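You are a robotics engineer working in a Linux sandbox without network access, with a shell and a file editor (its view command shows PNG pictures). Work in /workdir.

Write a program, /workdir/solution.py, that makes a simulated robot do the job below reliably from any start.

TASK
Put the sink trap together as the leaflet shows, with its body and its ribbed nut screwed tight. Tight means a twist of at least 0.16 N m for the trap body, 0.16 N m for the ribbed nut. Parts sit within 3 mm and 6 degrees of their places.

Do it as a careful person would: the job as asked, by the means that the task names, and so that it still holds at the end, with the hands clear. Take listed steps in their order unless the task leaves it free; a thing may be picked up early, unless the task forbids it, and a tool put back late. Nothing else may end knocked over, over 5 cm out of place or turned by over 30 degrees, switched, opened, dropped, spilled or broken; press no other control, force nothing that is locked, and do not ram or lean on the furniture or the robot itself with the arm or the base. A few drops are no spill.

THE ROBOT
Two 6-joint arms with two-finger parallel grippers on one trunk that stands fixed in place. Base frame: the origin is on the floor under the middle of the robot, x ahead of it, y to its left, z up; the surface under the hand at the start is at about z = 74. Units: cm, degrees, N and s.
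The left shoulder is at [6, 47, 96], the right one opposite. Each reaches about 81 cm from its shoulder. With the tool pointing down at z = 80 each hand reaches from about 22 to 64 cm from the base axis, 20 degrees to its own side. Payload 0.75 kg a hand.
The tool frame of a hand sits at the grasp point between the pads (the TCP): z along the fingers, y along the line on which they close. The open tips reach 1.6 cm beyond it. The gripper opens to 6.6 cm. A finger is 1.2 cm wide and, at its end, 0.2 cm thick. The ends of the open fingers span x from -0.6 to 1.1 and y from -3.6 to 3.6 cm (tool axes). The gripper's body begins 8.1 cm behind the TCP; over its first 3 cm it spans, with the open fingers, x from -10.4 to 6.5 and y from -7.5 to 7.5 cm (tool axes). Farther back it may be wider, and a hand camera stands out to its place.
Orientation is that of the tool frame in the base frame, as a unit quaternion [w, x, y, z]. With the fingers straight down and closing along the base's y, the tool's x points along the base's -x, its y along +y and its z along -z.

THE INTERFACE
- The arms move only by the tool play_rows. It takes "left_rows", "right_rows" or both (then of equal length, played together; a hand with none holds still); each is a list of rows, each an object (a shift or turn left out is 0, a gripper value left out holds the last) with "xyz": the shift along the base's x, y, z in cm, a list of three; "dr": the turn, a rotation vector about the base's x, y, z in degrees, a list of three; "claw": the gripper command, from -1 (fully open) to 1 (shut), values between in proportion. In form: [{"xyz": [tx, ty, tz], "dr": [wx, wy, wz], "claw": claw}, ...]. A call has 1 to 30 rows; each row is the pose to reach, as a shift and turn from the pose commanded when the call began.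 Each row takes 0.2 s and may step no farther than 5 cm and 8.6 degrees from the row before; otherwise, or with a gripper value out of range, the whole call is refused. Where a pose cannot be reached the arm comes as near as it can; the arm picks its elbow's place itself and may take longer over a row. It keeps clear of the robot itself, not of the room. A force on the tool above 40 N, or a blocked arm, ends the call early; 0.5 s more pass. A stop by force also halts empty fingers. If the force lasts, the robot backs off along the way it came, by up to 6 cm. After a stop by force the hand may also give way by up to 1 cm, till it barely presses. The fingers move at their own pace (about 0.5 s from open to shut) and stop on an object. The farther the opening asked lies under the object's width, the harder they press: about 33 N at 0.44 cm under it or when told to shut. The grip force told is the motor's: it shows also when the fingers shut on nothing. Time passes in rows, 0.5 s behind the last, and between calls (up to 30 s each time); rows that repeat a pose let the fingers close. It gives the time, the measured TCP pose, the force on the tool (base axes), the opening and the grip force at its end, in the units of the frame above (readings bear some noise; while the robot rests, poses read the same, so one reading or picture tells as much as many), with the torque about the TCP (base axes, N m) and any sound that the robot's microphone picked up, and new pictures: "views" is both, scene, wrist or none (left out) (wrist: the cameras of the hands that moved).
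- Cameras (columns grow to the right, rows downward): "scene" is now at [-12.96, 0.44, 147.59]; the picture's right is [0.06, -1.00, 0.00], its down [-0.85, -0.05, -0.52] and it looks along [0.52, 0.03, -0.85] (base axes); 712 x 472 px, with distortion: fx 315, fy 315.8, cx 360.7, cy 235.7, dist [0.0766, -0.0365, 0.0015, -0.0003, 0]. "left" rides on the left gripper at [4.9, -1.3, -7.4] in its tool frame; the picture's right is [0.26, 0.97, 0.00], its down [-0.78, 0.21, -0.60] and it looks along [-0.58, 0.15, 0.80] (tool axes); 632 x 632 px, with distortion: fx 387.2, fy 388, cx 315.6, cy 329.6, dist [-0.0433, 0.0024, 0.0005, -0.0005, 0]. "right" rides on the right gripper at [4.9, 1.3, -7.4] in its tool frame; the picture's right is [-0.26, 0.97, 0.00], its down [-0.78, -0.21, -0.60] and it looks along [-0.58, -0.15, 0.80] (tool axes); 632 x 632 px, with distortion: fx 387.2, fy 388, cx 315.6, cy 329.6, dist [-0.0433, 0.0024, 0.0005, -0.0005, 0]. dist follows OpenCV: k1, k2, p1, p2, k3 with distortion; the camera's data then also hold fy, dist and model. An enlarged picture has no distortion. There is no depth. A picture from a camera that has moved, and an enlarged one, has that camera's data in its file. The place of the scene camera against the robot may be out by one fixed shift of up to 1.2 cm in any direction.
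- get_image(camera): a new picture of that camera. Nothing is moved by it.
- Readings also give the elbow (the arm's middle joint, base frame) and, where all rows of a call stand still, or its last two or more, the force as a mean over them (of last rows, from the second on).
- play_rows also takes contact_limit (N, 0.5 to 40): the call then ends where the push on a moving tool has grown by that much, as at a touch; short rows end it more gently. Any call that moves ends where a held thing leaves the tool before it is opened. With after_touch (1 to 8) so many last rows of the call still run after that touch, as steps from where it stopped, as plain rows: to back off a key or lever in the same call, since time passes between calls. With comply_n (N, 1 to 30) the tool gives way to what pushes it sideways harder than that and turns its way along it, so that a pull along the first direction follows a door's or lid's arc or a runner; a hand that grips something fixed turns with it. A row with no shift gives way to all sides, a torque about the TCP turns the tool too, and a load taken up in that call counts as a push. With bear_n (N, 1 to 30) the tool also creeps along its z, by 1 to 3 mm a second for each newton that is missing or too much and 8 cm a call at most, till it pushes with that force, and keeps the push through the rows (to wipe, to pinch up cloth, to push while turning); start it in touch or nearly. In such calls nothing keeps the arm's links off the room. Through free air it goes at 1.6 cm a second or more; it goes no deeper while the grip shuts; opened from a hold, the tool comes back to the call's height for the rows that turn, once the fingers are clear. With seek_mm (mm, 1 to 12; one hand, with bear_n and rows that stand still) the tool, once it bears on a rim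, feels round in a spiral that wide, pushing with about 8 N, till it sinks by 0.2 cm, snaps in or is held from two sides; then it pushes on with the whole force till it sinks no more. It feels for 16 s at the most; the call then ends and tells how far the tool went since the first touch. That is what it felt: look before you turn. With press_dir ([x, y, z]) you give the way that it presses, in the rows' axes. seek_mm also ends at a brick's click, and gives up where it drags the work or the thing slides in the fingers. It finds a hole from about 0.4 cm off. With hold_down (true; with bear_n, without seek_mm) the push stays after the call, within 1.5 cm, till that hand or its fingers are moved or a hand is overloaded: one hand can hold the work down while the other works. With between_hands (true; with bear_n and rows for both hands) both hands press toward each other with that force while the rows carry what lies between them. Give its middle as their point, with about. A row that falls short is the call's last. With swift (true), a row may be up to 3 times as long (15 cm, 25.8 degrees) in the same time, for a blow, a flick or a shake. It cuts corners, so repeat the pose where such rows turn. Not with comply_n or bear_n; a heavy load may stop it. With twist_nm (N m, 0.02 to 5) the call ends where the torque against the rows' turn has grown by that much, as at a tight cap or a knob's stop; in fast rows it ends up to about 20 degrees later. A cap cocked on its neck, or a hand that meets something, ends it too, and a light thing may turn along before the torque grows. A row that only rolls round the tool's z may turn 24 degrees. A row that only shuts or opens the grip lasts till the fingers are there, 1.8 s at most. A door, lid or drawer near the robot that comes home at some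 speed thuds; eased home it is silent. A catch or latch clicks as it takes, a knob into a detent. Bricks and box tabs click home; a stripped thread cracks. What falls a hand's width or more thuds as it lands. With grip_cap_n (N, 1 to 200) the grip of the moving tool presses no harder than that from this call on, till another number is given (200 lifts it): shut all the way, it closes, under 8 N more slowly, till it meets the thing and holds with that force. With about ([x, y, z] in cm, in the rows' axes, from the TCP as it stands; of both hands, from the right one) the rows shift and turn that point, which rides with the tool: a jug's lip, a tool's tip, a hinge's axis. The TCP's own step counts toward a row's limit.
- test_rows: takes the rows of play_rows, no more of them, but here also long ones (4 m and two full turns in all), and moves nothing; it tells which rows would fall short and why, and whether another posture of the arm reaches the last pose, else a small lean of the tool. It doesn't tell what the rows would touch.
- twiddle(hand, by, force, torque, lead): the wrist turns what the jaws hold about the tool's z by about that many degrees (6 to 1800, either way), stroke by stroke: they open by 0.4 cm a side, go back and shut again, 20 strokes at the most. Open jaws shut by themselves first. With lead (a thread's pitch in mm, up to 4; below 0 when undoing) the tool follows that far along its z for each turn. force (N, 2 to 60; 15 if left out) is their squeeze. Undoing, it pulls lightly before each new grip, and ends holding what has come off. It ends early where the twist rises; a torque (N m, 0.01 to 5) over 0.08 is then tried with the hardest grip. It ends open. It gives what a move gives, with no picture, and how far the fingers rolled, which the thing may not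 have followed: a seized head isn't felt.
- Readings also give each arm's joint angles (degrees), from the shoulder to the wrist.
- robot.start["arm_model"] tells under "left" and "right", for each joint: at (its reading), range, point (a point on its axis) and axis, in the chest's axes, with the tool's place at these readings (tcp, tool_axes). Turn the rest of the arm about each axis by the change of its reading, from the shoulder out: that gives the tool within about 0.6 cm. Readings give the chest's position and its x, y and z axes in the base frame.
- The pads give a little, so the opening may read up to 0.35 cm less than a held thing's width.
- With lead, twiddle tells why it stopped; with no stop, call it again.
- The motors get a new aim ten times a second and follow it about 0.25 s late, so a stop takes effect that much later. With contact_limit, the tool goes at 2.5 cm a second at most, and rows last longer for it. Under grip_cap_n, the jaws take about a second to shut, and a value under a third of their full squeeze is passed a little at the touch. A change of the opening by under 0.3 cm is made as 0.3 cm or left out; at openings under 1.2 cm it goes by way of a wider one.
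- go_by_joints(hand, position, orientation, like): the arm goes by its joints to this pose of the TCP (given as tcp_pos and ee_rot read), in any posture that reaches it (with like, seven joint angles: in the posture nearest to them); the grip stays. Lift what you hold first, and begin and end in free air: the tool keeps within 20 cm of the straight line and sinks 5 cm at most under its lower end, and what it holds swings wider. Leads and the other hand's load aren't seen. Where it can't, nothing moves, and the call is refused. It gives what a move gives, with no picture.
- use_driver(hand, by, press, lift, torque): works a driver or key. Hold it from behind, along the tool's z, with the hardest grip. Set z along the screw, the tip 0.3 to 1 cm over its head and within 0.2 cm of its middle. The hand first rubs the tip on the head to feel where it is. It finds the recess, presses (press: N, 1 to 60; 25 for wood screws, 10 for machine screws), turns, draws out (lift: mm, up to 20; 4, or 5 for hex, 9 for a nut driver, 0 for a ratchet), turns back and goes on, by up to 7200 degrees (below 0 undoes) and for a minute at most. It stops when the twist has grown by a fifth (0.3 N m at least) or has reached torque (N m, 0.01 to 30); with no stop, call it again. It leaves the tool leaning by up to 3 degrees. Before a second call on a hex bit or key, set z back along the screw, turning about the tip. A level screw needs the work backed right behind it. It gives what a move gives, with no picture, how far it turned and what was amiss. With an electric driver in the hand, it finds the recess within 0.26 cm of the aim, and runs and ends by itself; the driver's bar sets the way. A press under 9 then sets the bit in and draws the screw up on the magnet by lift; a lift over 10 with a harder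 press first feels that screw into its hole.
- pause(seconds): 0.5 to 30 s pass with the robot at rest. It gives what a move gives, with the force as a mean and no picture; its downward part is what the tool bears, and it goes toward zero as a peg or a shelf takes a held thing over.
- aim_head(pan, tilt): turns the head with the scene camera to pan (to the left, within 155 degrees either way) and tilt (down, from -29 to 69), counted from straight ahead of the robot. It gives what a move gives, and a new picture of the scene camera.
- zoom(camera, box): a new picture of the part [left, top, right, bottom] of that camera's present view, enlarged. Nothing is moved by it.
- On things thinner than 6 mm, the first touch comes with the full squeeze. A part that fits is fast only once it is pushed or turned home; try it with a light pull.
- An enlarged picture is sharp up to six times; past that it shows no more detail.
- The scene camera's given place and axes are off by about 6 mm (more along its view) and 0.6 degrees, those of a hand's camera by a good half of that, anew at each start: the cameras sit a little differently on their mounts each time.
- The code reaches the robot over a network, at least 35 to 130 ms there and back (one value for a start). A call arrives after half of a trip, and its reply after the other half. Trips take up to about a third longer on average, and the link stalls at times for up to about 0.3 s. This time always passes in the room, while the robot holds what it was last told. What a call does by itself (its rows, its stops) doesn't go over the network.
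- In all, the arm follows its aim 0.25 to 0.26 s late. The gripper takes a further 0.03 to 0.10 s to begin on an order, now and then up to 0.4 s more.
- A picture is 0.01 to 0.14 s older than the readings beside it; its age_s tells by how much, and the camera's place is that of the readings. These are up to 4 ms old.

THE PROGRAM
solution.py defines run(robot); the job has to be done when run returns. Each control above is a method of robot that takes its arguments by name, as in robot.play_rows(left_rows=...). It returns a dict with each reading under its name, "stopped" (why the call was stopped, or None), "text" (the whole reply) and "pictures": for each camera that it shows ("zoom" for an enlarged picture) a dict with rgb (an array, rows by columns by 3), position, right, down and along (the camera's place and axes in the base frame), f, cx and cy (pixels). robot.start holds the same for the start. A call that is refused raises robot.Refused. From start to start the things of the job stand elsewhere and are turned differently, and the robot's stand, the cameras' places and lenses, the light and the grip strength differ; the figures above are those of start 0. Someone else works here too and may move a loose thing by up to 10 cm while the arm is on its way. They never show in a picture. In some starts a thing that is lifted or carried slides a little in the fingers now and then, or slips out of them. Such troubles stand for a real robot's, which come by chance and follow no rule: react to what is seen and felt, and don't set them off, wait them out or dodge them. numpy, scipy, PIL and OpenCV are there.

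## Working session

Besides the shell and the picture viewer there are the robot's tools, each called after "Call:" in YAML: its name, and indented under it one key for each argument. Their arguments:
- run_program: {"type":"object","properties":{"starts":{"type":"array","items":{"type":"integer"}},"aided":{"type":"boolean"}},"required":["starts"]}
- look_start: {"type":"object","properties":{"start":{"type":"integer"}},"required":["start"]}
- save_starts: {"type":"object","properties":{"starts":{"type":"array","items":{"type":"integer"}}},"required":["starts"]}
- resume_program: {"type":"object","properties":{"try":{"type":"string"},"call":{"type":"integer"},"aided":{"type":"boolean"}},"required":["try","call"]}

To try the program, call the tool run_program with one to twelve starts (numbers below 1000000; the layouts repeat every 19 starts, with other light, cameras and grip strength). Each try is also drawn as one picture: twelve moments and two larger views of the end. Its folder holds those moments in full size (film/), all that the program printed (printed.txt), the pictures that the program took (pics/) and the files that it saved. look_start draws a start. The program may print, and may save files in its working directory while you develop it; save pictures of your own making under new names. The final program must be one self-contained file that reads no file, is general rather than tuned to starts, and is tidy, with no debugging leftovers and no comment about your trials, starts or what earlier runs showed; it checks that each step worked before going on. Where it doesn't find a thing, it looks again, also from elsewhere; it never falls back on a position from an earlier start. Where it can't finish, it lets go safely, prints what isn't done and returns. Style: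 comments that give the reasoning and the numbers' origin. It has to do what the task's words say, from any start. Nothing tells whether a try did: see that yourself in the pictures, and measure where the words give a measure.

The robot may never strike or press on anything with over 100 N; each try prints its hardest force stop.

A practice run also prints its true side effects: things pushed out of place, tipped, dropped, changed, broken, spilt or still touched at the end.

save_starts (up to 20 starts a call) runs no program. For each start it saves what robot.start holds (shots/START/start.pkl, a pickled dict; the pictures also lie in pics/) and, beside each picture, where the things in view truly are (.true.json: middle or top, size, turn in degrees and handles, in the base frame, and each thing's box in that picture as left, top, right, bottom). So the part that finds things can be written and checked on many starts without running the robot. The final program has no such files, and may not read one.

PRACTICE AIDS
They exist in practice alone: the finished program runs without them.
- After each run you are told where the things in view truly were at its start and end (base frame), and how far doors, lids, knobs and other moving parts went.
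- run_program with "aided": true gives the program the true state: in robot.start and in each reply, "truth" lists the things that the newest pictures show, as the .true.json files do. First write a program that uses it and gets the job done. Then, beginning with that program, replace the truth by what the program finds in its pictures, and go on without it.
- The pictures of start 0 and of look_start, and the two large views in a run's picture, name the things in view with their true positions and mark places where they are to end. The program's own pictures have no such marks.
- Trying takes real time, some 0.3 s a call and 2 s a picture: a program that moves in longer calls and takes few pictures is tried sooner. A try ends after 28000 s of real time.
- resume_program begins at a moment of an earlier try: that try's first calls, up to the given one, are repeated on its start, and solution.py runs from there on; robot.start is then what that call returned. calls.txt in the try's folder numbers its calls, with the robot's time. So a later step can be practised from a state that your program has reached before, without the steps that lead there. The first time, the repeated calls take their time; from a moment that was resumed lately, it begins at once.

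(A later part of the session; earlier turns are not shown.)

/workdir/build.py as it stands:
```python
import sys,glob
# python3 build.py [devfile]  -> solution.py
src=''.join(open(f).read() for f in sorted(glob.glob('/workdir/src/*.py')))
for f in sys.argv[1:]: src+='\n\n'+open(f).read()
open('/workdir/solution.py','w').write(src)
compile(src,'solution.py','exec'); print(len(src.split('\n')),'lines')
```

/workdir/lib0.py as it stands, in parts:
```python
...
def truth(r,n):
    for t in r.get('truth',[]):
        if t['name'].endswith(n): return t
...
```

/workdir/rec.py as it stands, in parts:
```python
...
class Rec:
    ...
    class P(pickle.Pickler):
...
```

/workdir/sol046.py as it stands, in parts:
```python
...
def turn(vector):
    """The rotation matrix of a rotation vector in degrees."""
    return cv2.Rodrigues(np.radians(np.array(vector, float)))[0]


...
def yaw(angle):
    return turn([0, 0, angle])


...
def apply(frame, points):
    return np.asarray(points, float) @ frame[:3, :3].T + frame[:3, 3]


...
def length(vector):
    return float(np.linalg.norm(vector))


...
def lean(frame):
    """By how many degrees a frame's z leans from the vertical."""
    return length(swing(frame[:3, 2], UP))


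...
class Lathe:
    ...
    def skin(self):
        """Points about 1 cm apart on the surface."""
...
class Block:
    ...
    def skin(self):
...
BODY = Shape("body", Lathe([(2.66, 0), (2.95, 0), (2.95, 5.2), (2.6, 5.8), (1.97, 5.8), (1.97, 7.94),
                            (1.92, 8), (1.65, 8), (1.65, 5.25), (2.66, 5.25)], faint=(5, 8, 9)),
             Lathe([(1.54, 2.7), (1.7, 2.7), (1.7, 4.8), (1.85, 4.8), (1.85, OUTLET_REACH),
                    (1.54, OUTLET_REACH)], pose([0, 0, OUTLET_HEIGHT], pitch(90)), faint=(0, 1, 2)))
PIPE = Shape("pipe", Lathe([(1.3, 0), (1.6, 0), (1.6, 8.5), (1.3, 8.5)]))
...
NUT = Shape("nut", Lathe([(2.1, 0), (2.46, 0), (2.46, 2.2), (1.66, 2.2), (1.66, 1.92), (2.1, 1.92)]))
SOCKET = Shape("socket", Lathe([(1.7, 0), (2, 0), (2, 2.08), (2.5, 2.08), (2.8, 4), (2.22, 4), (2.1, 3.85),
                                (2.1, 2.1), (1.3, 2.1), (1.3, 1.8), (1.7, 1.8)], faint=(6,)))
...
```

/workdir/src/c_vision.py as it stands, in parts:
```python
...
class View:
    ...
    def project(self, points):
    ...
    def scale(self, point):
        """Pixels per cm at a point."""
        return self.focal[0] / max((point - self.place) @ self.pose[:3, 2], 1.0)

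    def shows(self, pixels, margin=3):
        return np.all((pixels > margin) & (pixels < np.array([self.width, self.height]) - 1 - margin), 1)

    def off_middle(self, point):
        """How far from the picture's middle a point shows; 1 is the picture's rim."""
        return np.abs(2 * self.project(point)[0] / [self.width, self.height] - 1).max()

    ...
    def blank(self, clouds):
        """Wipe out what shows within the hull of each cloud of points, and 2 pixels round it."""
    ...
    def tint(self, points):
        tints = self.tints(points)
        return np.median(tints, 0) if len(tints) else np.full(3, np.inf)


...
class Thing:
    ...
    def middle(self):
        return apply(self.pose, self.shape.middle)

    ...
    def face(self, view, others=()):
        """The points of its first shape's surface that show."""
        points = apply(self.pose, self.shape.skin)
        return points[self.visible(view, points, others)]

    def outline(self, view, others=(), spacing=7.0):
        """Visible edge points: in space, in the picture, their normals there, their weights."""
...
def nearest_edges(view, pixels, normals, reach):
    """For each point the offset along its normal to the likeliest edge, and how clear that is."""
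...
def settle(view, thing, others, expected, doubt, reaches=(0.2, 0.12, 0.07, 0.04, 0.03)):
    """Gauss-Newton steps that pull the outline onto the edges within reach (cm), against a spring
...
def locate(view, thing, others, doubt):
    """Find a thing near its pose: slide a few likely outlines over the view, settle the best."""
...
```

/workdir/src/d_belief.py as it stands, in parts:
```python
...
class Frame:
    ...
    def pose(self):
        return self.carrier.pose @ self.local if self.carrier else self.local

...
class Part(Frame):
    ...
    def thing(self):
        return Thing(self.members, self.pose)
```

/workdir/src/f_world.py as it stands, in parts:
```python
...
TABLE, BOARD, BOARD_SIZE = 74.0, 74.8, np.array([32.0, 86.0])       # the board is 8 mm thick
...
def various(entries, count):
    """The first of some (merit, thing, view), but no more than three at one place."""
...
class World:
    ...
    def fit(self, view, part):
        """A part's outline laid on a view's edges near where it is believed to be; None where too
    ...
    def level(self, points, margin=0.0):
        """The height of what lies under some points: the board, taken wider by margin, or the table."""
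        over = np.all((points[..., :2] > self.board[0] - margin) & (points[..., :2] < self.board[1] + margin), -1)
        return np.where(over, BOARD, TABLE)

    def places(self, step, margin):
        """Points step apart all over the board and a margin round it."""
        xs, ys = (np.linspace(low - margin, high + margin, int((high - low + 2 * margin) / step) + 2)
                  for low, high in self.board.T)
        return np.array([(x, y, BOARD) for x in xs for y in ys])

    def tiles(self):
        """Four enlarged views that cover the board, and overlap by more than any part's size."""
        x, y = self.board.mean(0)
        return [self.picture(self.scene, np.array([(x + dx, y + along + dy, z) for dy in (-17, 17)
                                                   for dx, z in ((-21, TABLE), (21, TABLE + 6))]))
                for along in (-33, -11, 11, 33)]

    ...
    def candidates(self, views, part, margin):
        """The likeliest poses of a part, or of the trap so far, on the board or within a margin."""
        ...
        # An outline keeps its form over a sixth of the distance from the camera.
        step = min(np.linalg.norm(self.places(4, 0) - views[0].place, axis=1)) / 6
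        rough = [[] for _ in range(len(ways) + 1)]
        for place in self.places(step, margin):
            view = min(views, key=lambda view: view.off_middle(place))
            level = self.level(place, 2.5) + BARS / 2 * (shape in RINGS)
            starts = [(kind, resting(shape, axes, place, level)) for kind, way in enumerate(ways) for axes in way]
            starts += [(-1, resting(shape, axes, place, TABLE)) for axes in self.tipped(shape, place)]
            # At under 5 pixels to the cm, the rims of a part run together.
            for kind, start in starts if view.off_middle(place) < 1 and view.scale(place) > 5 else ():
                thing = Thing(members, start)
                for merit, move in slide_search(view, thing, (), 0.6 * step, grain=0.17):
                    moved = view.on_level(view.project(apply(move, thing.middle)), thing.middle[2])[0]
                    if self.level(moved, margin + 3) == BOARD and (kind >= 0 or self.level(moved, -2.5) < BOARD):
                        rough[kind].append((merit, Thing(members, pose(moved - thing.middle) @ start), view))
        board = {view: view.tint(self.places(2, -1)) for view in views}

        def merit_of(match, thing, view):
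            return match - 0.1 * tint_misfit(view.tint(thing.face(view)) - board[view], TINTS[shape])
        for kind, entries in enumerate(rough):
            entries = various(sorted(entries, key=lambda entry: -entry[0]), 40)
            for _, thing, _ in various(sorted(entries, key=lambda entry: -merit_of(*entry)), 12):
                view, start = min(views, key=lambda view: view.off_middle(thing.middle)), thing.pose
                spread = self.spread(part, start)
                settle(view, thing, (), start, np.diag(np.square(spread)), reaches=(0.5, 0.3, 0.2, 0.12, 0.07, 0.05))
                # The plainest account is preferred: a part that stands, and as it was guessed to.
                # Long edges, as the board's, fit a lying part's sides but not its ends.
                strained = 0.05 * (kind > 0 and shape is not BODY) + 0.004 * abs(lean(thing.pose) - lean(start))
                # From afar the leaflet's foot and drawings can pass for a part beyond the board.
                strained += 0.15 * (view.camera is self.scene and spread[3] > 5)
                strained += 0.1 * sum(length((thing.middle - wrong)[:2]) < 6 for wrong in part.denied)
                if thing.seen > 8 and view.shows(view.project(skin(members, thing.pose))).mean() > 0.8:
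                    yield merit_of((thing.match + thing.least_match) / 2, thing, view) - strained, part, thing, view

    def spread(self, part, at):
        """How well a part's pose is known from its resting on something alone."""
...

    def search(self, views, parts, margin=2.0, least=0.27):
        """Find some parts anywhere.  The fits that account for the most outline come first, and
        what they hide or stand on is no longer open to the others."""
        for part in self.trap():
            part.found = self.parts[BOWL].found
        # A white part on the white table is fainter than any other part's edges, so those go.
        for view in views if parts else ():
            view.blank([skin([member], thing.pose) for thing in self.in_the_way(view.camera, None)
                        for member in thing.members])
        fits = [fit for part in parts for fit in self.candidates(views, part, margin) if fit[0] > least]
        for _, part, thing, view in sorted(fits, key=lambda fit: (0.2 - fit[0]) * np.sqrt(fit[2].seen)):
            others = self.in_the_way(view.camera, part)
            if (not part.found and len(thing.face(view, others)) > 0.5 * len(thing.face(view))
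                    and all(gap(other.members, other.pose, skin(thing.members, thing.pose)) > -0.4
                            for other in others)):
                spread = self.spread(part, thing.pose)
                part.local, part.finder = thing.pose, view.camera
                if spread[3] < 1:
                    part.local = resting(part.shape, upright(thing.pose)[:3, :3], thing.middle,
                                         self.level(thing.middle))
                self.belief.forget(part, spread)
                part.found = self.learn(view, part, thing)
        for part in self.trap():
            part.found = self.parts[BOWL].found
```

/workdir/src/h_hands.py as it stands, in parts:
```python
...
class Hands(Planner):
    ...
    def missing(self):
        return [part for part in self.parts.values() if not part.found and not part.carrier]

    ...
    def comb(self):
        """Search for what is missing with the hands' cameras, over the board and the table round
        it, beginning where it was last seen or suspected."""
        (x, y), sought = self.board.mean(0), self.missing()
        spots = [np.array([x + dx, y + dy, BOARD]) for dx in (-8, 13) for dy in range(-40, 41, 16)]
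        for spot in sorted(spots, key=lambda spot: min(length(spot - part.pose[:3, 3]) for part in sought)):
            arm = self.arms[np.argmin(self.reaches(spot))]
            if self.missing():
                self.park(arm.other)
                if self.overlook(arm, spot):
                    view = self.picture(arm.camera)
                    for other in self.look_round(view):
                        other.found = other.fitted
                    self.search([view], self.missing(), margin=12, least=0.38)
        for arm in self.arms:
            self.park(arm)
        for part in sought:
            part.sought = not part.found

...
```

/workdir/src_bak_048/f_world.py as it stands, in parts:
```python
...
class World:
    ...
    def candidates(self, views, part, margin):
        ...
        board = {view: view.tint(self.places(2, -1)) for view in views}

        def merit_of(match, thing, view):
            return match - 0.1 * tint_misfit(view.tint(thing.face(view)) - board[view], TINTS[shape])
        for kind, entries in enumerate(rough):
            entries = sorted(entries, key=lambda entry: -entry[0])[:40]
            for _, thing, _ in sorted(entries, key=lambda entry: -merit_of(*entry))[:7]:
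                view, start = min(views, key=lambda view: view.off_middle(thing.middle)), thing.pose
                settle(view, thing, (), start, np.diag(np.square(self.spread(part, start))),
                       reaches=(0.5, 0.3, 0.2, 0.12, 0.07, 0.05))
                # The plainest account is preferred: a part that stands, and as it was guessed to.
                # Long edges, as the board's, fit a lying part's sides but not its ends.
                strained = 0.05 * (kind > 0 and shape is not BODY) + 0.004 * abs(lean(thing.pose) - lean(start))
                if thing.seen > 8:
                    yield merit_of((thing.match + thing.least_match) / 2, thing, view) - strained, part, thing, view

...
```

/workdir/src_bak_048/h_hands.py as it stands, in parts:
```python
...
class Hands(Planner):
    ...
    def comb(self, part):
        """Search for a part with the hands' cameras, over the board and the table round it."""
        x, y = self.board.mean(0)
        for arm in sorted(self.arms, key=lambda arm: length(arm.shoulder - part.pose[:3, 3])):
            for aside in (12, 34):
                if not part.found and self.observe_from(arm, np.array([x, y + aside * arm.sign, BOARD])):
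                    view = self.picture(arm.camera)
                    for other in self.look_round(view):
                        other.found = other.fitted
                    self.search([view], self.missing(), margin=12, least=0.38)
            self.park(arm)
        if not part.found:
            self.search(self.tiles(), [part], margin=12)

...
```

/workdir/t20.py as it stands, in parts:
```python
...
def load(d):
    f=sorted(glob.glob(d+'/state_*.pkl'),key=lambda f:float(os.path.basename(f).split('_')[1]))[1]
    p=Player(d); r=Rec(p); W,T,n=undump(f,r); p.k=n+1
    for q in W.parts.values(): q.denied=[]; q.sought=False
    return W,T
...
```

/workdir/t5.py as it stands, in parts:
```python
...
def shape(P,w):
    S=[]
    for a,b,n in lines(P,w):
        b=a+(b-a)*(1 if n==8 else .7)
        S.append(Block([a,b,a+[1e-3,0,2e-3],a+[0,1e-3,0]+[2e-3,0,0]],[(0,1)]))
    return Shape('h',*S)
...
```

```bash
cd /workdir; sed -i 's/At under 5 pixels to the cm/At under 7 pixels to the cm/; s/view.scale(place) > 5 else/view.scale(place) > 7 else/' src/f_world.py; cat > t23.py <<'E'
# full search regression on recorded surveys
from t20 import *
from multiprocessing import Pool
def truepose(t):
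    c=np.array(t['centre'])
    if not t['name'].endswith('body') or t['tilt']<45: return pose([c[0],c[1],t['foot_top_z'][0]])
    A=yaw(t['yaw'])@turn([90,0,0])@yaw(-11)
    return pose(c-A@[1.43,0,4],A)
def one(d):
    try: W,T=load(d); views=W.tiles()
    except BaseException as e: return d+' skip %r'%e
    T=dict(T,**W.robot.truth); t0=time.time()
    for p in W.parts.values(): p.found=False
    cand=W.candidates; allf=[]
    def spy(v,p,m):
        f=list(cand(v,p,m)); allf.extend(f); return f
    W.candidates=spy; W.search(views,W.missing()); first=[p.shape.name for p in W.missing()]; W.search(views,W.missing()); out=[]
    e=np.median([p.pose[:3,3]-truepose(T[s.name])[:3,3] for s,p in W.parts.items()],0)
    for s,p in W.parts.items():
        TT=truepose(T[s.name])
        good=lambda P: length((P[:3,3]-TT[:3,3]-e)[:2])<1.5 and (P[:3,2]@TT[:3,2]>.9) and (s is not BODY or P[:3,0]@TT[:3,0]>.9)
        tr=max([f[0] for f in allf if f[1] is p and good(f[2].pose)]+[0])
        out.append('%s%s %.0f'%('' if p.found and good(p.pose) else '**',s.name[:3],100*tr)+('' if not p.found or good(p.pose) else '(WRONG %s %.0f)'%(p.pose[:3,3]-TT[:3,3]-e,lean(p.pose))))
    return '%s %.0fs scale %.1f %s %s'%(d[-11:],time.time()-t0,min(min(views,key=lambda v:v.off_middle(q)).scale(q) for q in W.places(8,2)),' '.join(out),first)
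with Pool(2) as p:
    for l in p.imap(one,sorted(sum([glob.glob('runs/'+a) for a in sys.argv[1:]],[]))): print(l,flush=True)
E
OMP_NUM_THREADS=1 timeout 570 python3 t23.py '046*' '047*' '048*'
```

```text
/046_start2 22s scale 10.8 bow 78 bas 56 sea 86 bod 28 pip 59 was 52 nut 74 soc 66 gri 60 sto 78 []
/046_start3 22s scale 10.8 bow 72 bas 47 sea 84 bod 54 pip 57 was 60 nut 68 soc 65 gri 62 sto 68 []
/046_start4 22s scale 10.9 bow 77 bas 57 sea 79 bod 40 pip 59 was 58 nut 39 soc 71 gri 50 sto 74 []
/046_start5 22s scale 10.7 bow 68 bas 53 sea 69 bod 57 pip 33 was 48 nut 73 soc 57 gri 58 sto 64 []
/046_start7 22s scale 10.3 bow 74 bas 60 sea 76 bod 46 pip 72 was 51 nut 61 soc 69 gri 63 sto 71 []
/046_start8 22s scale 11.1 bow 72 bas 38 sea 73 bod 69 pip 47 was 54 nut 77 soc 62 gri 60 sto 71 []
047_start10 22s scale 10.8 bow 76 bas 31 sea 83 bod 59 pip 60 was 57 nut 77 soc 63 gri 64 sto 64 []
047_start11 30s scale 10.2 bow 69 bas 58 sea 90 **bod 0(WRONG [  6.65 -52.53   0.24] 89) pip 56 was 57 nut 68 soc 68 gri 59 sto 76 ['body']
047_start12 22s scale 10.5 bow 76 **bas 0(WRONG [ 2.24  0.07 -1.03] 2) sea 81 bod 59 pip 56 was 55 nut 71 soc 66 gri 50 sto 77 []
047_start14 22s scale 10.2 bow 76 bas 50 sea 79 bod 56 pip 66 was 46 nut 73 soc 62 gri 30 sto 51 []
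047_start15 22s scale 10.7 bow 68 bas 57 sea 79 bod 43 pip 45 was 62 nut 62 soc 68 gri 65 sto 75 []
047_start16 22s scale 11.4 bow 76 bas 59 sea 83 bod 78 pip 52 was 61 nut 72 soc 67 gri 56 sto 79 []
047_start18 22s scale 10.8 bow 66 bas 55 sea 85 bod 68 pip 71 was 61 nut 69 soc 65 gri 66 sto 76 []
047_start19 21s scale 10.4 bow 74 bas 53 sea 75 bod 61 pip 54 was 50 nut 75 soc 58 gri 65 sto 68 []
047_start23 21s scale 10.9 bow 77 bas 61 sea 80 bod 42 pip 49 was 61 nut 38 soc 74 gri 54 sto 73 []
047_start26 20s scale 10.4 bow 65 bas 57 sea 81 bod 37 pip 62 was 54 nut 52 soc 63 gri 54 sto 67 []
047_start27 22s scale 11.1 bow 80 bas 46 sea 93 bod 74 pip 52 was 63 nut 73 soc 70 gri 61 sto 80 []
/047_start9 21s scale 10.6 bow 75 bas 54 sea 90 bod 51 pip 72 was 59 nut 76 soc 73 gri 59 sto 60 []
048_start23 22s scale 10.8 bow 75 bas 60 sea 76 bod 43 pip 50 was 65 nut 38 soc 74 gri 54 sto 76 []
048_start24 22s scale 10.6 bow 77 bas 53 sea 84 bod 58 pip 64 was 63 nut 77 soc 68 gri 59 sto 73 []
048_start26 20s scale 10.4 bow 69 bas 58 sea 80 bod 35 pip 62 was 50 nut 52 soc 63 gri 55 sto 67 []
048_start27 20s scale 11.0 bow 81 bas 43 sea 91 bod 73 pip 54 was 69 nut 77 soc 68 gri 59 sto 81 []
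048_start28 20s scale 10.9 bow 65 bas 44 sea 77 bod 44 pip 57 was 58 nut 74 soc 64 gri 48 sto 49 []
048_start29 20s scale 10.9 bow 75 bas 36 sea 89 bod 59 pip 57 was 61 nut 69 soc 66 gri 66 sto 72 []
048_start30 28s scale 10.3 bow 68 bas 54 sea 83 **bod 0 pip 61 was 58 nut 71 soc 67 gri 56 sto 74 ['body']
048_start31 21s scale 10.8 bow 70 bas 48 sea 88 bod 54 pip 57 was 57 nut 66 soc 67 gri 55 sto 75 []
048_start33 24s scale 10.4 bow 73 bas 55 sea 78 bod 54 pip 57 was 51 nut 72 soc 59 **gri 26 sto 51 ['grid']
048_start34 24s scale 10.7 bow 77 bas 57 sea 90 bod 42 pip 48 was 62 nut 61 soc 70 gri 67 sto 76 []
048_start35 23s scale 11.5 bow 72 bas 53 sea 82 bod 82 pip 50 was 63 nut 74 soc 65 gri 54 sto 77 []
048_start37 23s scale 10.8 bow 79 bas 58 sea 88 bod 67 pip 81 was 59 nut 68 soc 67 gri 63 sto 77 []
```

```bash
cd /workdir; python3 - <<'E'
def sub(f,a,b):
    s=open(f).read(); assert s.count(a)==1,(f,a,s.count(a)); open(f,'w').write(s.replace(a,b))
sub('src/f_world.py','''                spread = self.spread(part, start)
                settle(view, thing, (), start, np.diag(np.square(spread)), reaches=(0.5, 0.3, 0.2, 0.12, 0.07, 0.05))
''','''                settle(view, thing, (), start, np.diag(np.square(self.spread(part, start))),
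                       reaches=(0.5, 0.3, 0.2, 0.12, 0.07, 0.05))
''')
sub('src/f_world.py','view.camera is self.scene and spread[3] > 5','view.camera is self.scene and self.level(thing.middle) < BOARD')
E
cat > t24.py <<'E'
from t20 import *
ims=[]
for d,name in [('047_start12','basket'),('048_start33','grid'),('046_start5','pipe'),('047_start10','basket')]:
    W,T=load('runs/'+d); views=W.tiles()
    part=[p for s,p in W.parts.items() if s.name==name][0]; was=part.thing(); part.found=False
    fits=sorted(W.candidates(views,part,2.0),key=lambda f:-f[0])
    print(d,name,T[name]['centre'],W.robot.truth[name]['centre'],was.middle)
    for m,_,t,v in fits[:4]: print('   %.2f match %.2f least %.2f seen %.0f'%(m,t.match,t.least_match,t.seen),t.middle,'lean %.0f'%lean(t.pose),'tint',v.tint(t.face(v))-v.tint(W.places(2,-1)))
    m,_,t,view=fits[0]
    _,px,n,w=t.outline(view,(),4); m=nearest_edges(view,px,n,0.02*view.scale(t.middle)+.7)[1]
    u,v=view.project(t.middle)[0].astype(int); u0,v0=max(u-55,0),max(v-55,0)
    im=cv2.resize(cv2.cvtColor(view.rgb,cv2.COLOR_RGB2BGR)[v0:v0+110,u0:u0+110],None,fx=3.5,fy=3.5,interpolation=cv2.INTER_CUBIC)
    for p,k,ww in zip(px,m,w): cv2.circle(im,tuple(((p-[u0,v0]+.5)*3.5).astype(int)),1,(0,int(255*k),int(255*(1-k))),-1)
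    ims.append(im)
cv2.imwrite('v/m.png',np.hstack(ims))
E
OMP_NUM_THREADS=1 python3 t24.py
```

```text
047_start12 basket [57.5, 32.8, 78.2] [57.5, 32.8, 78.2] [58.41 32.13 77.84]
   0.43 match 0.70 least 0.65 seen 50 [58.81 32.32 77.4 ] lean 2 tint [-0.55  0.28  0.22]
   0.43 match 0.70 least 0.65 seen 50 [58.82 32.32 77.4 ] lean 2 tint [-0.55  0.28  0.22]
   0.35 match 0.75 least 0.71 seen 29 [59.23 32.49 76.76] lean 95 tint [-0.39  0.24  0.17]
   0.33 match 0.74 least 0.70 seen 29 [59.23 32.49 76.75] lean 95 tint [-0.35  0.25  0.17]
048_start33 grid [50.9, 8.2, 75.7] [50.9, 8.2, 75.7] [0.  0.  0.9]
   0.41 match 0.58 least 0.49 seen 50 [51.44  7.57 75.45] lean 2 tint [ 0.12  0.39 -0.02]
   0.41 match 0.58 least 0.48 seen 50 [51.44  7.57 75.45] lean 2 tint [ 0.12  0.39 -0.02]
   0.37 match 0.44 least 0.36 seen 50 [44.67  0.97 75.7 ] lean 0 tint [-0.09  0.39 -0.02]
   0.37 match 0.44 least 0.35 seen 50 [44.68  0.96 75.7 ] lean 0 tint [-0.1   0.39 -0.02]
046_start5 pipe [51.8, 37.6, 79.0] [51.8, 37.6, 79.0] [52.43 38.5  78.77]
   0.48 match 0.55 least 0.45 seen 38 [52.31 38.43 78.92] lean 0 tint [-0.31  0.25 -0.01]
   0.48 match 0.55 least 0.45 seen 38 [52.32 38.44 78.92] lean 0 tint [-0.31  0.25 -0.01]
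   0.48 match 0.55 least 0.45 seen 38 [52.31 38.43 78.92] lean 0 tint [-0.31  0.25 -0.01]
   0.25 match 0.32 least 0.29 seen 37 [53.3  38.94 78.44] lean 24 tint [-0.19  0.26 -0.01]
047_start10 basket [58.6, 24.2, 78.2] [58.6, 24.2, 78.2] [60.06 24.94 76.8 ]
   0.32 match 0.72 least 0.64 seen 28 [60.21 24.97 76.43] lean 97 tint [-0.51  0.31  0.21]
   0.31 match 0.64 least 0.57 seen 50 [59.74 24.83 77.15] lean 2 tint [-0.46  0.32  0.2 ]
   0.31 match 0.64 least 0.57 seen 50 [59.74 24.83 77.14] lean 2 tint [-0.46  0.32  0.2 ]
   0.30 match 0.64 least 0.57 seen 50 [59.74 24.83 77.15] lean 2 tint [-0.46  0.32  0.2 ]
```

View /workdir/v/m.png

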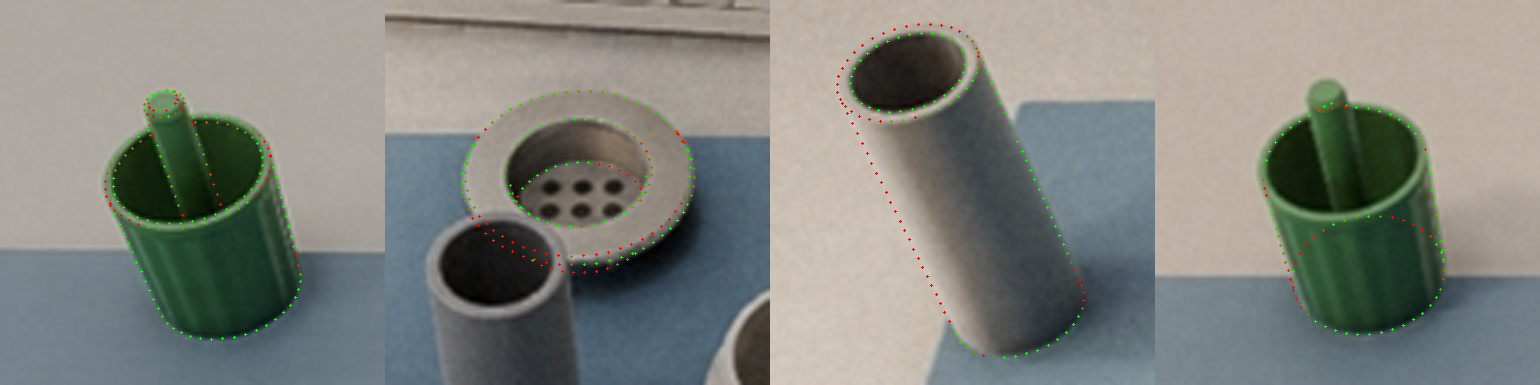

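```bash
cd /workdir; python3 - <<'E'
def sub(f,a,b):
    s=open(f).read(); assert s.count(a)==1,(f,a,s.count(a)); open(f,'w').write(s.replace(a,b))
sub('src/f_world.py','''                # From afar the leaflet's foot and drawings can pass for a part beyond the board.
                strained += 0.15 * (view.camera is self.scene and self.level(thing.middle) < BOARD)
''','')
sub('src/f_world.py','''        fits = [fit for part in parts for fit in self.candidates(views, part, margin) if fit[0] > least]
''','''        # From afar the leaflet's foot and drawings can pass for a part beyond the board.
        fits = [fit for part in parts for fit in self.candidates(views, part, margin)
                if fit[0] > (0.27 if fit[3].camera is self.scene and self.level(fit[2].middle) == BOARD else 0.4)]
''')
sub('src/f_world.py','def search(self, views, parts, margin=2.0, least=0.27):','def search(self, views, parts, margin=2.0):')
sub('src/h_hands.py','margin=12, least=0.38)','margin=12)')
E
OMP_NUM_THREADS=1 timeout 570 python3 t23.py '046*[25]' '047*1[012]' '048*3[03]' '048*2[36]'; python3 build.py rec.py
```

```text
/046_start2 23s scale 10.8 bow 78 bas 56 sea 86 bod 43 pip 59 was 52 nut 74 soc 66 gri 60 sto 78 []
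/046_start5 23s scale 10.7 bow 68 bas 53 sea 69 bod 57 pip 48 was 48 nut 73 soc 57 gri 58 sto 64 []
047_start10 23s scale 10.8 bow 76 bas 46 sea 83 bod 59 pip 60 was 57 nut 77 soc 63 gri 64 sto 64 []
047_start11 31s scale 10.2 bow 69 bas 58 sea 90 **bod 0(WRONG [-1.49  0.28 -0.  ] 91) pip 56 was 57 nut 68 soc 68 gri 59 sto 76 ['body']
047_start12 22s scale 10.5 bow 76 **bas 0(WRONG [ 2.25  0.07 -1.03] 2) sea 81 bod 59 pip 56 was 55 nut 71 soc 66 gri 65 sto 77 []
048_start23 23s scale 10.8 bow 75 bas 60 sea 76 bod 58 pip 50 was 65 nut 53 soc 74 gri 54 sto 76 []
048_start26 22s scale 10.4 bow 69 bas 58 sea 80 **bod 37(WRONG [  9.28 -65.82   0.63] 97) pip 62 was 50 nut 67 soc 63 gri 55 sto 67 []
048_start30 30s scale 10.3 bow 68 bas 54 sea 83 **bod 0 pip 61 was 58 nut 71 soc 67 gri 56 sto 74 ['body']
048_start33 22s scale 10.4 bow 73 bas 55 sea 78 bod 54 pip 57 was 51 nut 72 soc 59 gri 41 sto 66 []
2246 lines
```

```bash
cd /workdir; cat > t24.py <<'E'
from t20 import *
ims=[]
for d in ['048_start26','047_start11','047_start26']:
    W,T=load('runs/'+d); views=W.tiles(); name='body'
    part=[p for s,p in W.parts.items() if s.name==name][0]; was=part.thing(); part.found=False
    for v in views: v.blank([skin(o.members,o.pose) for o in W.parts.values() if o.found])
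    fits=sorted(W.candidates(views,part,2.0),key=lambda f:-f[0])
    print(d,name,T[name]['centre'],W.board[1]); row=[]
    for m,_,t,view in [f for f in various([(f[0],f[2],f) for f in fits],99)][:0]: pass
    kept=[]
    for f in fits:
        if all(length(f[2].middle-k[2].middle)>2 for k in kept): kept.append(f)
    for m,_,t,view in kept[:4]:
        print('   %.2f match %.2f least %.2f seen %.0f'%(m,t.match,t.least_match,t.seen),t.middle,'lean %.0f'%lean(t.pose),'tint',view.tint(t.face(view))-view.tint(W.places(2,-1)))
        _,px,n,w=t.outline(view,(),4); m=nearest_edges(view,px,n,0.02*view.scale(t.middle)+.7)[1]
        u,v=view.project(t.middle)[0].astype(int); u0,v0=min(max(u-70,0),view.width-140),max(v-60,0)
        im=cv2.resize(cv2.cvtColor(view.rgb,cv2.COLOR_RGB2BGR)[v0:v0+120,u0:u0+140],None,fx=2.6,fy=2.6,interpolation=cv2.INTER_CUBIC)
        for p,k,ww in zip(px,m,w): cv2.circle(im,tuple(((p-[u0,v0]+.5)*2.6).astype(int)),1,(0,int(255*k),int(255*(1-k))),-1)
        row.append(im)
    ims.append(np.hstack(row))
cv2.imwrite('v/m.png',np.vstack(ims))
E
OMP_NUM_THREADS=1 python3 t24.py
```

```text
048_start26 body [51.2, 38.6, 77.4] [54.  45.5]
   0.47 match 0.57 least 0.51 seen 56 [ 57.52 -23.99  77.8 ] lean 97 tint [ 0.05  0.42 -0.02]
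   0.42 match 0.45 least 0.42 seen 52 [ 57.64 -14.6   77.89] lean 93 tint [ 0.3   0.4  -0.02]
   0.39 match 0.42 least 0.38 seen 48 [58.18  6.99 77.78] lean 88 tint [ 0.2   0.36 -0.02]
   0.37 match 0.40 least 0.36 seen 76 [50.84 37.67 78.17] lean 89 tint [ 0.22  0.26 -0.01]
047_start11 body [55.7, 29.9, 77.2] [54.  39.5]
   0.36 match 0.44 least 0.40 seen 47 [ 59.42 -15.77  77.77] lean 89 tint [-0.05  0.32 -0.01]
   0.29 match 0.34 least 0.31 seen 51 [52.37 29.39 77.49] lean 91 tint [ 0.18  0.21 -0.01]
   0.21 match 0.30 least 0.26 seen 65 [ 56.94 -14.36  78.49] lean 7 tint [ 0.03  0.3  -0.01]
   0.18 match 0.23 least 0.19 seen 56 [56.12  6.03 78.91] lean 5 tint [ 0.2   0.26 -0.01]
047_start26 body [51.2, 38.6, 77.4] [54.  45.5]
   0.45 match 0.56 least 0.48 seen 58 [ 57.33 -23.92  77.86] lean 97 tint [ 0.04  0.42 -0.02]
   0.42 match 0.45 least 0.43 seen 52 [ 57.52 -14.57  77.91] lean 93 tint [ 0.3   0.4  -0.02]
   0.42 match 0.44 least 0.41 seen 48 [58.51  7.02 77.75] lean 88 tint [ 0.23  0.35 -0.02]
   0.38 match 0.42 least 0.37 seen 76 [50.71 37.67 78.22] lean 90 tint [ 0.21  0.27 -0.01]
```

View /workdir/v/m.png

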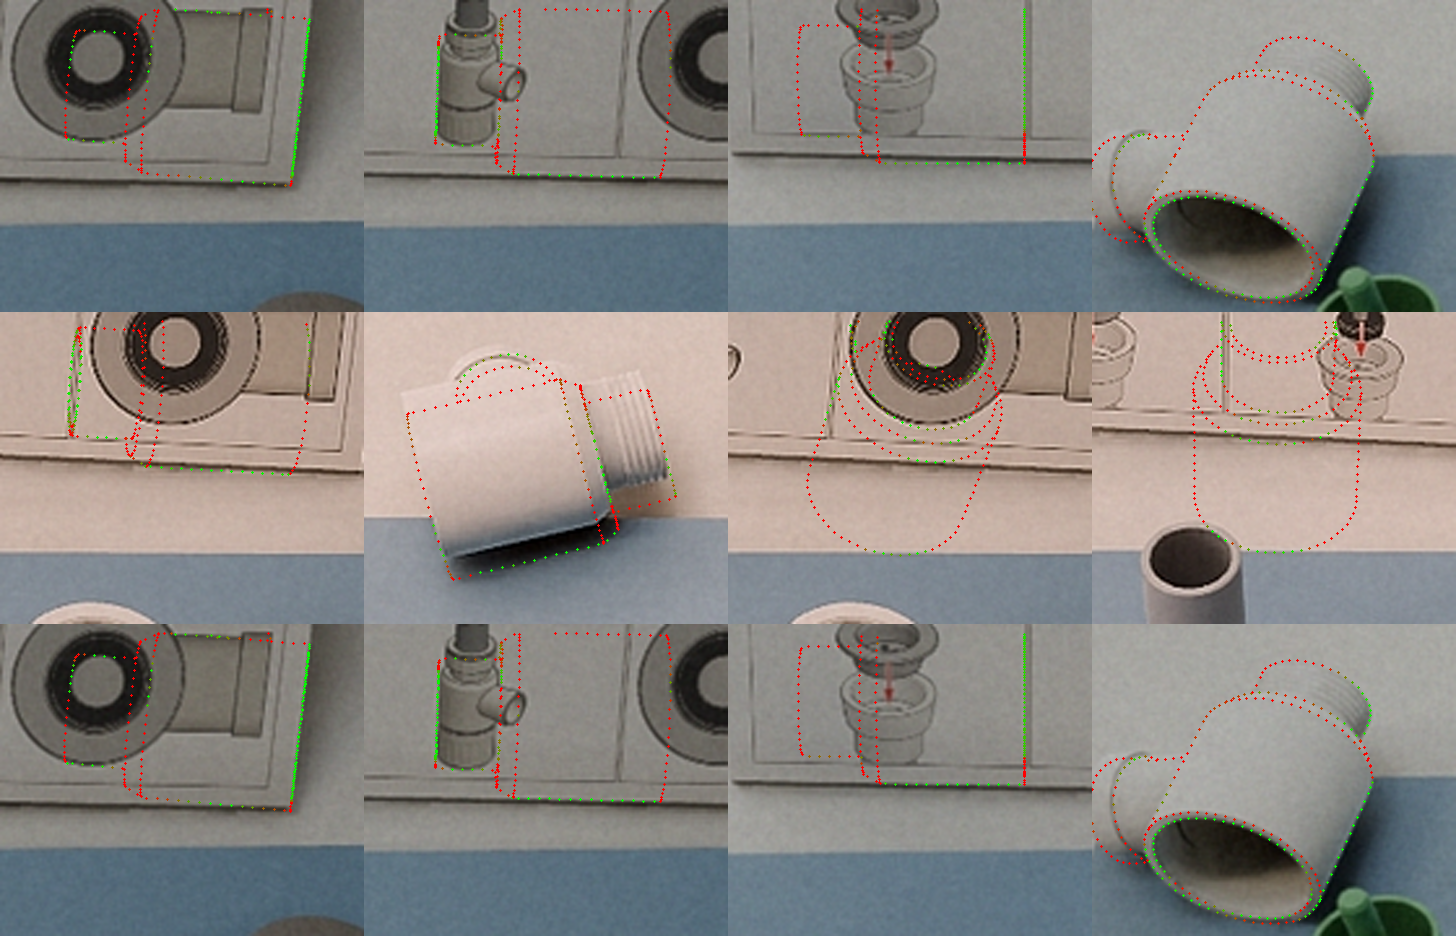

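```bash
cd /workdir; cat > t25.py <<'E'
from t20 import *
def lined(thing,view):
    grey=np.log(view.rgb.mean(2,dtype=np.float32)+30); s=0.085*view.scale(thing.middle)
    lines=cv2.GaussianBlur(grey,(0,0),2.5*s)-cv2.GaussianBlur(grey,(0,0),s)>0.03
    inside=np.zeros(grey.shape,np.uint8)
    cv2.fillConvexPoly(inside,cv2.convexHull(view.project(apply(thing.pose,thing.shape.skin)).round().astype(np.int32)),1)
    for p in thing.outline(view,(),3)[1]: cv2.circle(inside,p.round().astype(int).tolist(),int(4*s)+1,0,-1)
    return lines[inside>0].mean() if inside.any() else 0
for d in ['048_start26','047_start11','048_start30','046_start2']:
    W,T=load('runs/'+d); views=W.tiles()
    print(d,'true parts',*['%s %.2f'%(s.name,lined(p.thing(),min(views,key=lambda v:v.off_middle(p.pose[:3,3])))) for s,p in W.parts.items() if p.found])
    for shape in (BODY,SOCKET,NUT,PIPE):
        part=W.parts[shape]; was=part.found; part.found=False
        for v in views: v.blank([skin(o.members,o.pose) for o in W.parts.values() if o.found])
        fits=sorted(W.candidates(views,part,2.0),key=lambda f:-f[0]); kept=[]; part.found=was
        for f in fits:
            if all(length(f[2].middle-k[2].middle)>2 for k in kept): kept.append(f)
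        print('  ',shape.name,*['%.2f%s c%.2f'%(m,t.middle[:2].round(0),lined(t,view)) for m,_,t,view in kept[:5] if m>.2],sep=' | ')
E
OMP_NUM_THREADS=1 python3 t25.py
```

```text
048_start26 true parts bowl 0.10 basket 0.25 seal 0.23 body 0.05 pipe 0.08 washer 0.30 nut 0.03 socket 0.21 grid 0.17 stopper 0.06
   | body | 0.47[ 58. -24.] c0.18 | 0.42[ 58. -15.] c0.12 | 0.39[58.  7.] c0.09 | 0.37[51. 38.] c0.05 | 0.30[ 57. -21.] c0.28
   | socket | 0.63[42. -7.] c0.21 | 0.32[44. -8.] c0.45 | 0.26[ 58. -21.] c0.29
   | nut | 0.67[ 31. -39.] c0.03 | 0.22[ 59. -21.] c0.37 | 0.22[ 57. -28.] c0.25
   | pipe | 0.62[31.  7.] c0.08 | 0.27[ 57. -25.] c0.12 | 0.23[57. -9.] c0.05
047_start11 true parts bowl 0.10 basket 0.26 seal 0.22 pipe 0.05 washer 0.29 nut 0.05 socket 0.07 grid 0.24 stopper 0.19
   | body | 0.36[ 59. -16.] c0.21 | 0.29[52. 29.] c0.07 | 0.21[ 57. -14.] c0.12
   | socket | 0.68[ 45. -12.] c0.08 | 0.23[ 24. -48.] c0.00 | 0.22[ 47. -12.] c0.39
   | nut | 0.68[ 36. -32.] c0.05
   | pipe | 0.56[45.  8.] c0.06 | 0.26[48.  8.] c0.15
048_start30 true parts bowl 0.14 basket 0.32 seal 0.22 pipe 0.14 washer 0.27 nut 0.06 socket 0.30 grid 0.26 stopper 0.07
   | body | 0.24[ 57. -16.] c0.07 | 0.21[ 58. -28.] c0.00 | 0.21[ 58. -25.] c0.02 | 0.20[54. 29.] c0.07
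   | socket | 0.67[ 45. -13.] c0.29 | 0.23[ 47. -13.] c0.35 | 0.22[ 23. -49.] c0.00 | 0.21[ 59. -26.] c0.00
   | nut | 0.71[ 35. -32.] c0.06 | 0.64[ 59. -25.] c0.01 | 0.24[ 34. -31.] c0.25
   | pipe | 0.61[46.  7.] c0.14 | 0.21[ 55. -16.] c0.15
046_start2 true parts bowl 0.10 basket 0.26 seal 0.28 body 0.05 pipe 0.07 washer 0.34 nut 0.06 socket 0.04 grid 0.16 stopper 0.10
   | body | 0.43[57. 23.] c0.05 | 0.42[ 62. -20.] c0.13 | 0.41[ 62. -10.] c0.09 | 0.38[ 62. -30.] c0.28 | 0.37[ 62. -23.] c0.16
   | socket | 0.66[ 43. -47.] c0.04 | 0.30[ 63. -29.] c0.31 | 0.27[ 64. -34.] c0.18 | 0.23[ 61. -28.] c0.32
   | nut | 0.74[ 44. -38.] c0.06 | 0.44[ 63. -20.] c0.26 | 0.21[ 62. -28.] c0.26 | 0.20[57.  2.] c0.00
   | pipe | 0.59[56. -2.] c0.07 | 0.43[59. -8.] c0.15 | 0.39[59. -2.] c0.14 | 0.26[57.  2.] c0.06
```

```bash
cd /workdir; python3 - <<'E'
def sub(f,a,b):
    s=open(f).read(); assert s.count(a)==1,(f,a,s.count(a)); open(f,'w').write(s.replace(a,b))
sub('src/f_world.py','''                if thing.seen > 8 and view.shows(view.project(skin(members, thing.pose))).mean() > 0.8:
''','''                if (thing.seen > 8 and self.level(thing.middle, margin) == BOARD
                        and view.shows(view.project(skin(members, thing.pose))).mean() > 0.8):
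''')
E
sed -n '/def candidates/,/def spread/p' src/f_world.py; OMP_NUM_THREADS=1 timeout 570 python3 t23.py '046*[247]' '047*1[15]' '048*3[0]' '048*2[68]'; python3 build.py rec.py
```

```text
    def candidates(self, views, part, margin):
        """The likeliest poses of a part, or of the trap so far, on the board or within a margin."""
        shape, members = part.shape, self.riders(part)
        ways = [(np.eye(3), self.parts[BODY].fitted)] if len(members) > 1 else attitudes(shape)
        ways = [[yaw(angle) @ axes for angle in range(0, 360, 15 if matters else 360)] for axes, matters in ways]
        # An outline keeps its form over a sixth of the distance from the camera.
        step = min(np.linalg.norm(self.places(4, 0) - views[0].place, axis=1)) / 6
        rough = [[] for _ in range(len(ways) + 1)]
        for place in self.places(step, margin):
            view = min(views, key=lambda view: view.off_middle(place))
            level = self.level(place, 2.5) + BARS / 2 * (shape in RINGS)
            starts = [(kind, resting(shape, axes, place, level)) for kind, way in enumerate(ways) for axes in way]
            starts += [(-1, resting(shape, axes, place, TABLE)) for axes in self.tipped(shape, place)]
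            # At under 7 pixels to the cm, the rims of a part run together.
            for kind, start in starts if view.off_middle(place) < 1 and view.scale(place) > 7 else ():
                thing = Thing(members, start)
                for merit, move in slide_search(view, thing, (), 0.6 * step, grain=0.17):
                    moved = view.on_level(view.project(apply(move, thing.middle)), thing.middle[2])[0]
                    if self.level(moved, margin + 3) == BOARD and (kind >= 0 or self.level(moved, -2.5) < BOARD):
                        rough[kind].append((merit, Thing(members, pose(moved - thing.middle) @ start), view))
        board = {view: view.tint(self.places(2, -1)) for view in views}

        def merit_of(match, thing, view):
            return match - 0.1 * tint_misfit(view.tint(thing.face(view)) - board[view], TINTS[shape])
        for kind, entries in enumerate(rough):
            entries = various(sorted(entries, key=lambda entry: -entry[0]), 40)
            for _, thing, _ in various(sorted(entries, key=lambda entry: -merit_of(*entry)), 12):
                view, start = min(views, key=lambda view: view.off_middle(thing.middle)), thing.pose
                settle(view, thing, (), start, np.diag(np.square(self.spread(part, start))),
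                       reaches=(0.5, 0.3, 0.2, 0.12, 0.07, 0.05))
                # The plainest account is preferred: a part that stands, and as it was guessed to.
                # Long edges, as the board's, fit a lying part's sides but not its ends.
                strained = 0.05 * (kind > 0 and shape is not BODY) + 0.004 * abs(lean(thing.pose) - lean(start))
                strained += 0.1 * sum(length((thing.middle - wrong)[:2]) < 6 for wrong in part.denied)
                if (thing.seen > 8 and self.level(thing.middle, margin) == BOARD
                        and view.shows(view.project(skin(members, thing.pose))).mean() > 0.8):
                    yield merit_of((thing.match + thing.least_match) / 2, thing, view) - strained, part, thing, view

    def spread(self, part, at):
/046_start2 21s scale 10.8 bow 78 bas 56 sea 86 bod 43 pip 59 was 52 nut 74 soc 66 gri 60 sto 78 []
/046_start4 22s scale 10.9 bow 77 bas 57 sea 79 bod 55 pip 59 was 58 nut 54 soc 71 gri 50 sto 74 []
/046_start7 20s scale 10.3 bow 74 bas 60 sea 76 bod 47 pip 72 was 51 nut 76 soc 69 gri 63 sto 71 []
047_start11 27s scale 10.2 bow 69 bas 58 sea 90 **bod 0(WRONG [-1.49  0.28 -0.  ] 91) pip 56 was 57 nut 68 soc 68 gri 59 sto 76 ['body']
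047_start15 20s scale 10.7 bow 68 bas 57 sea 79 bod 58 pip 60 was 62 nut 62 soc 68 gri 65 sto 75 []
048_start26 19s scale 10.4 bow 69 bas 58 sea 80 bod 37 pip 62 was 50 nut 67 soc 63 gri 55 sto 67 []
048_start28 20s scale 10.9 bow 65 bas 44 sea 77 bod 44 pip 57 was 58 nut 74 soc 64 gri 48 sto 64 []
048_start30 28s scale 10.3 bow 68 bas 54 sea 83 **bod 0 pip 61 was 58 nut 71 soc 67 gri 56 sto 74 ['body']
2247 lines
```

```bash
cd /workdir; python3 - <<'E'
def sub(f,a,b):
    s=open(f).read(); assert s.count(a)==1,(f,a,s.count(a)); open(f,'w').write(s.replace(a,b))
sub('src/f_world.py','''                spread = self.spread(part, thing.pose)
''','''                spread = self.spread(part, thing.pose)
                locate(view, thing, others, np.diag(np.minimum(spread, [0.5] * 3 + [5] * 3) ** 2))
''')
E
OMP_NUM_THREADS=1 timeout 570 python3 t23.py '046*[247]' '047*1[0125]' '048*3[03]' '048*2[68]'; python3 build.py rec.py
```

```text
/046_start2 21s scale 10.8 bow 78 bas 56 sea 86 bod 43 pip 59 was 52 nut 74 soc 66 gri 60 sto 78 []
/046_start4 21s scale 10.9 bow 77 bas 57 sea 79 bod 55 pip 59 was 58 nut 54 soc 71 gri 50 sto 74 []
/046_start7 20s scale 10.3 bow 74 bas 60 sea 76 bod 47 pip 72 was 51 nut 76 soc 69 gri 63 sto 71 []
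047_start10 21s scale 10.8 bow 76 bas 46 sea 83 bod 59 pip 60 was 57 nut 77 soc 63 gri 64 sto 64 []
047_start11 28s scale 10.2 bow 69 bas 58 sea 90 bod 29 pip 56 was 57 nut 68 soc 68 gri 59 sto 76 ['body']
047_start12 21s scale 10.5 bow 76 **bas 0(WRONG [ 2.45  0.12 -1.26] 2) sea 81 bod 59 pip 56 was 55 nut 71 soc 66 gri 65 sto 77 []
047_start15 22s scale 10.7 bow 68 bas 57 sea 79 bod 58 pip 60 was 62 nut 62 soc 68 gri 65 sto 75 []
048_start26 21s scale 10.4 bow 69 bas 58 sea 80 bod 37 pip 62 was 50 nut 67 soc 63 gri 55 sto 67 []
048_start28 22s scale 10.9 bow 65 bas 44 sea 77 bod 44 pip 57 was 58 nut 74 soc 64 gri 48 sto 64 []
048_start30 28s scale 10.3 bow 68 bas 54 sea 83 **bod 0 pip 61 was 58 nut 71 soc 67 gri 56 sto 74 ['body']
048_start33 21s scale 10.4 bow 73 bas 55 sea 78 bod 54 pip 57 was 51 nut 72 soc 59 gri 41 sto 66 []
2248 lines
```

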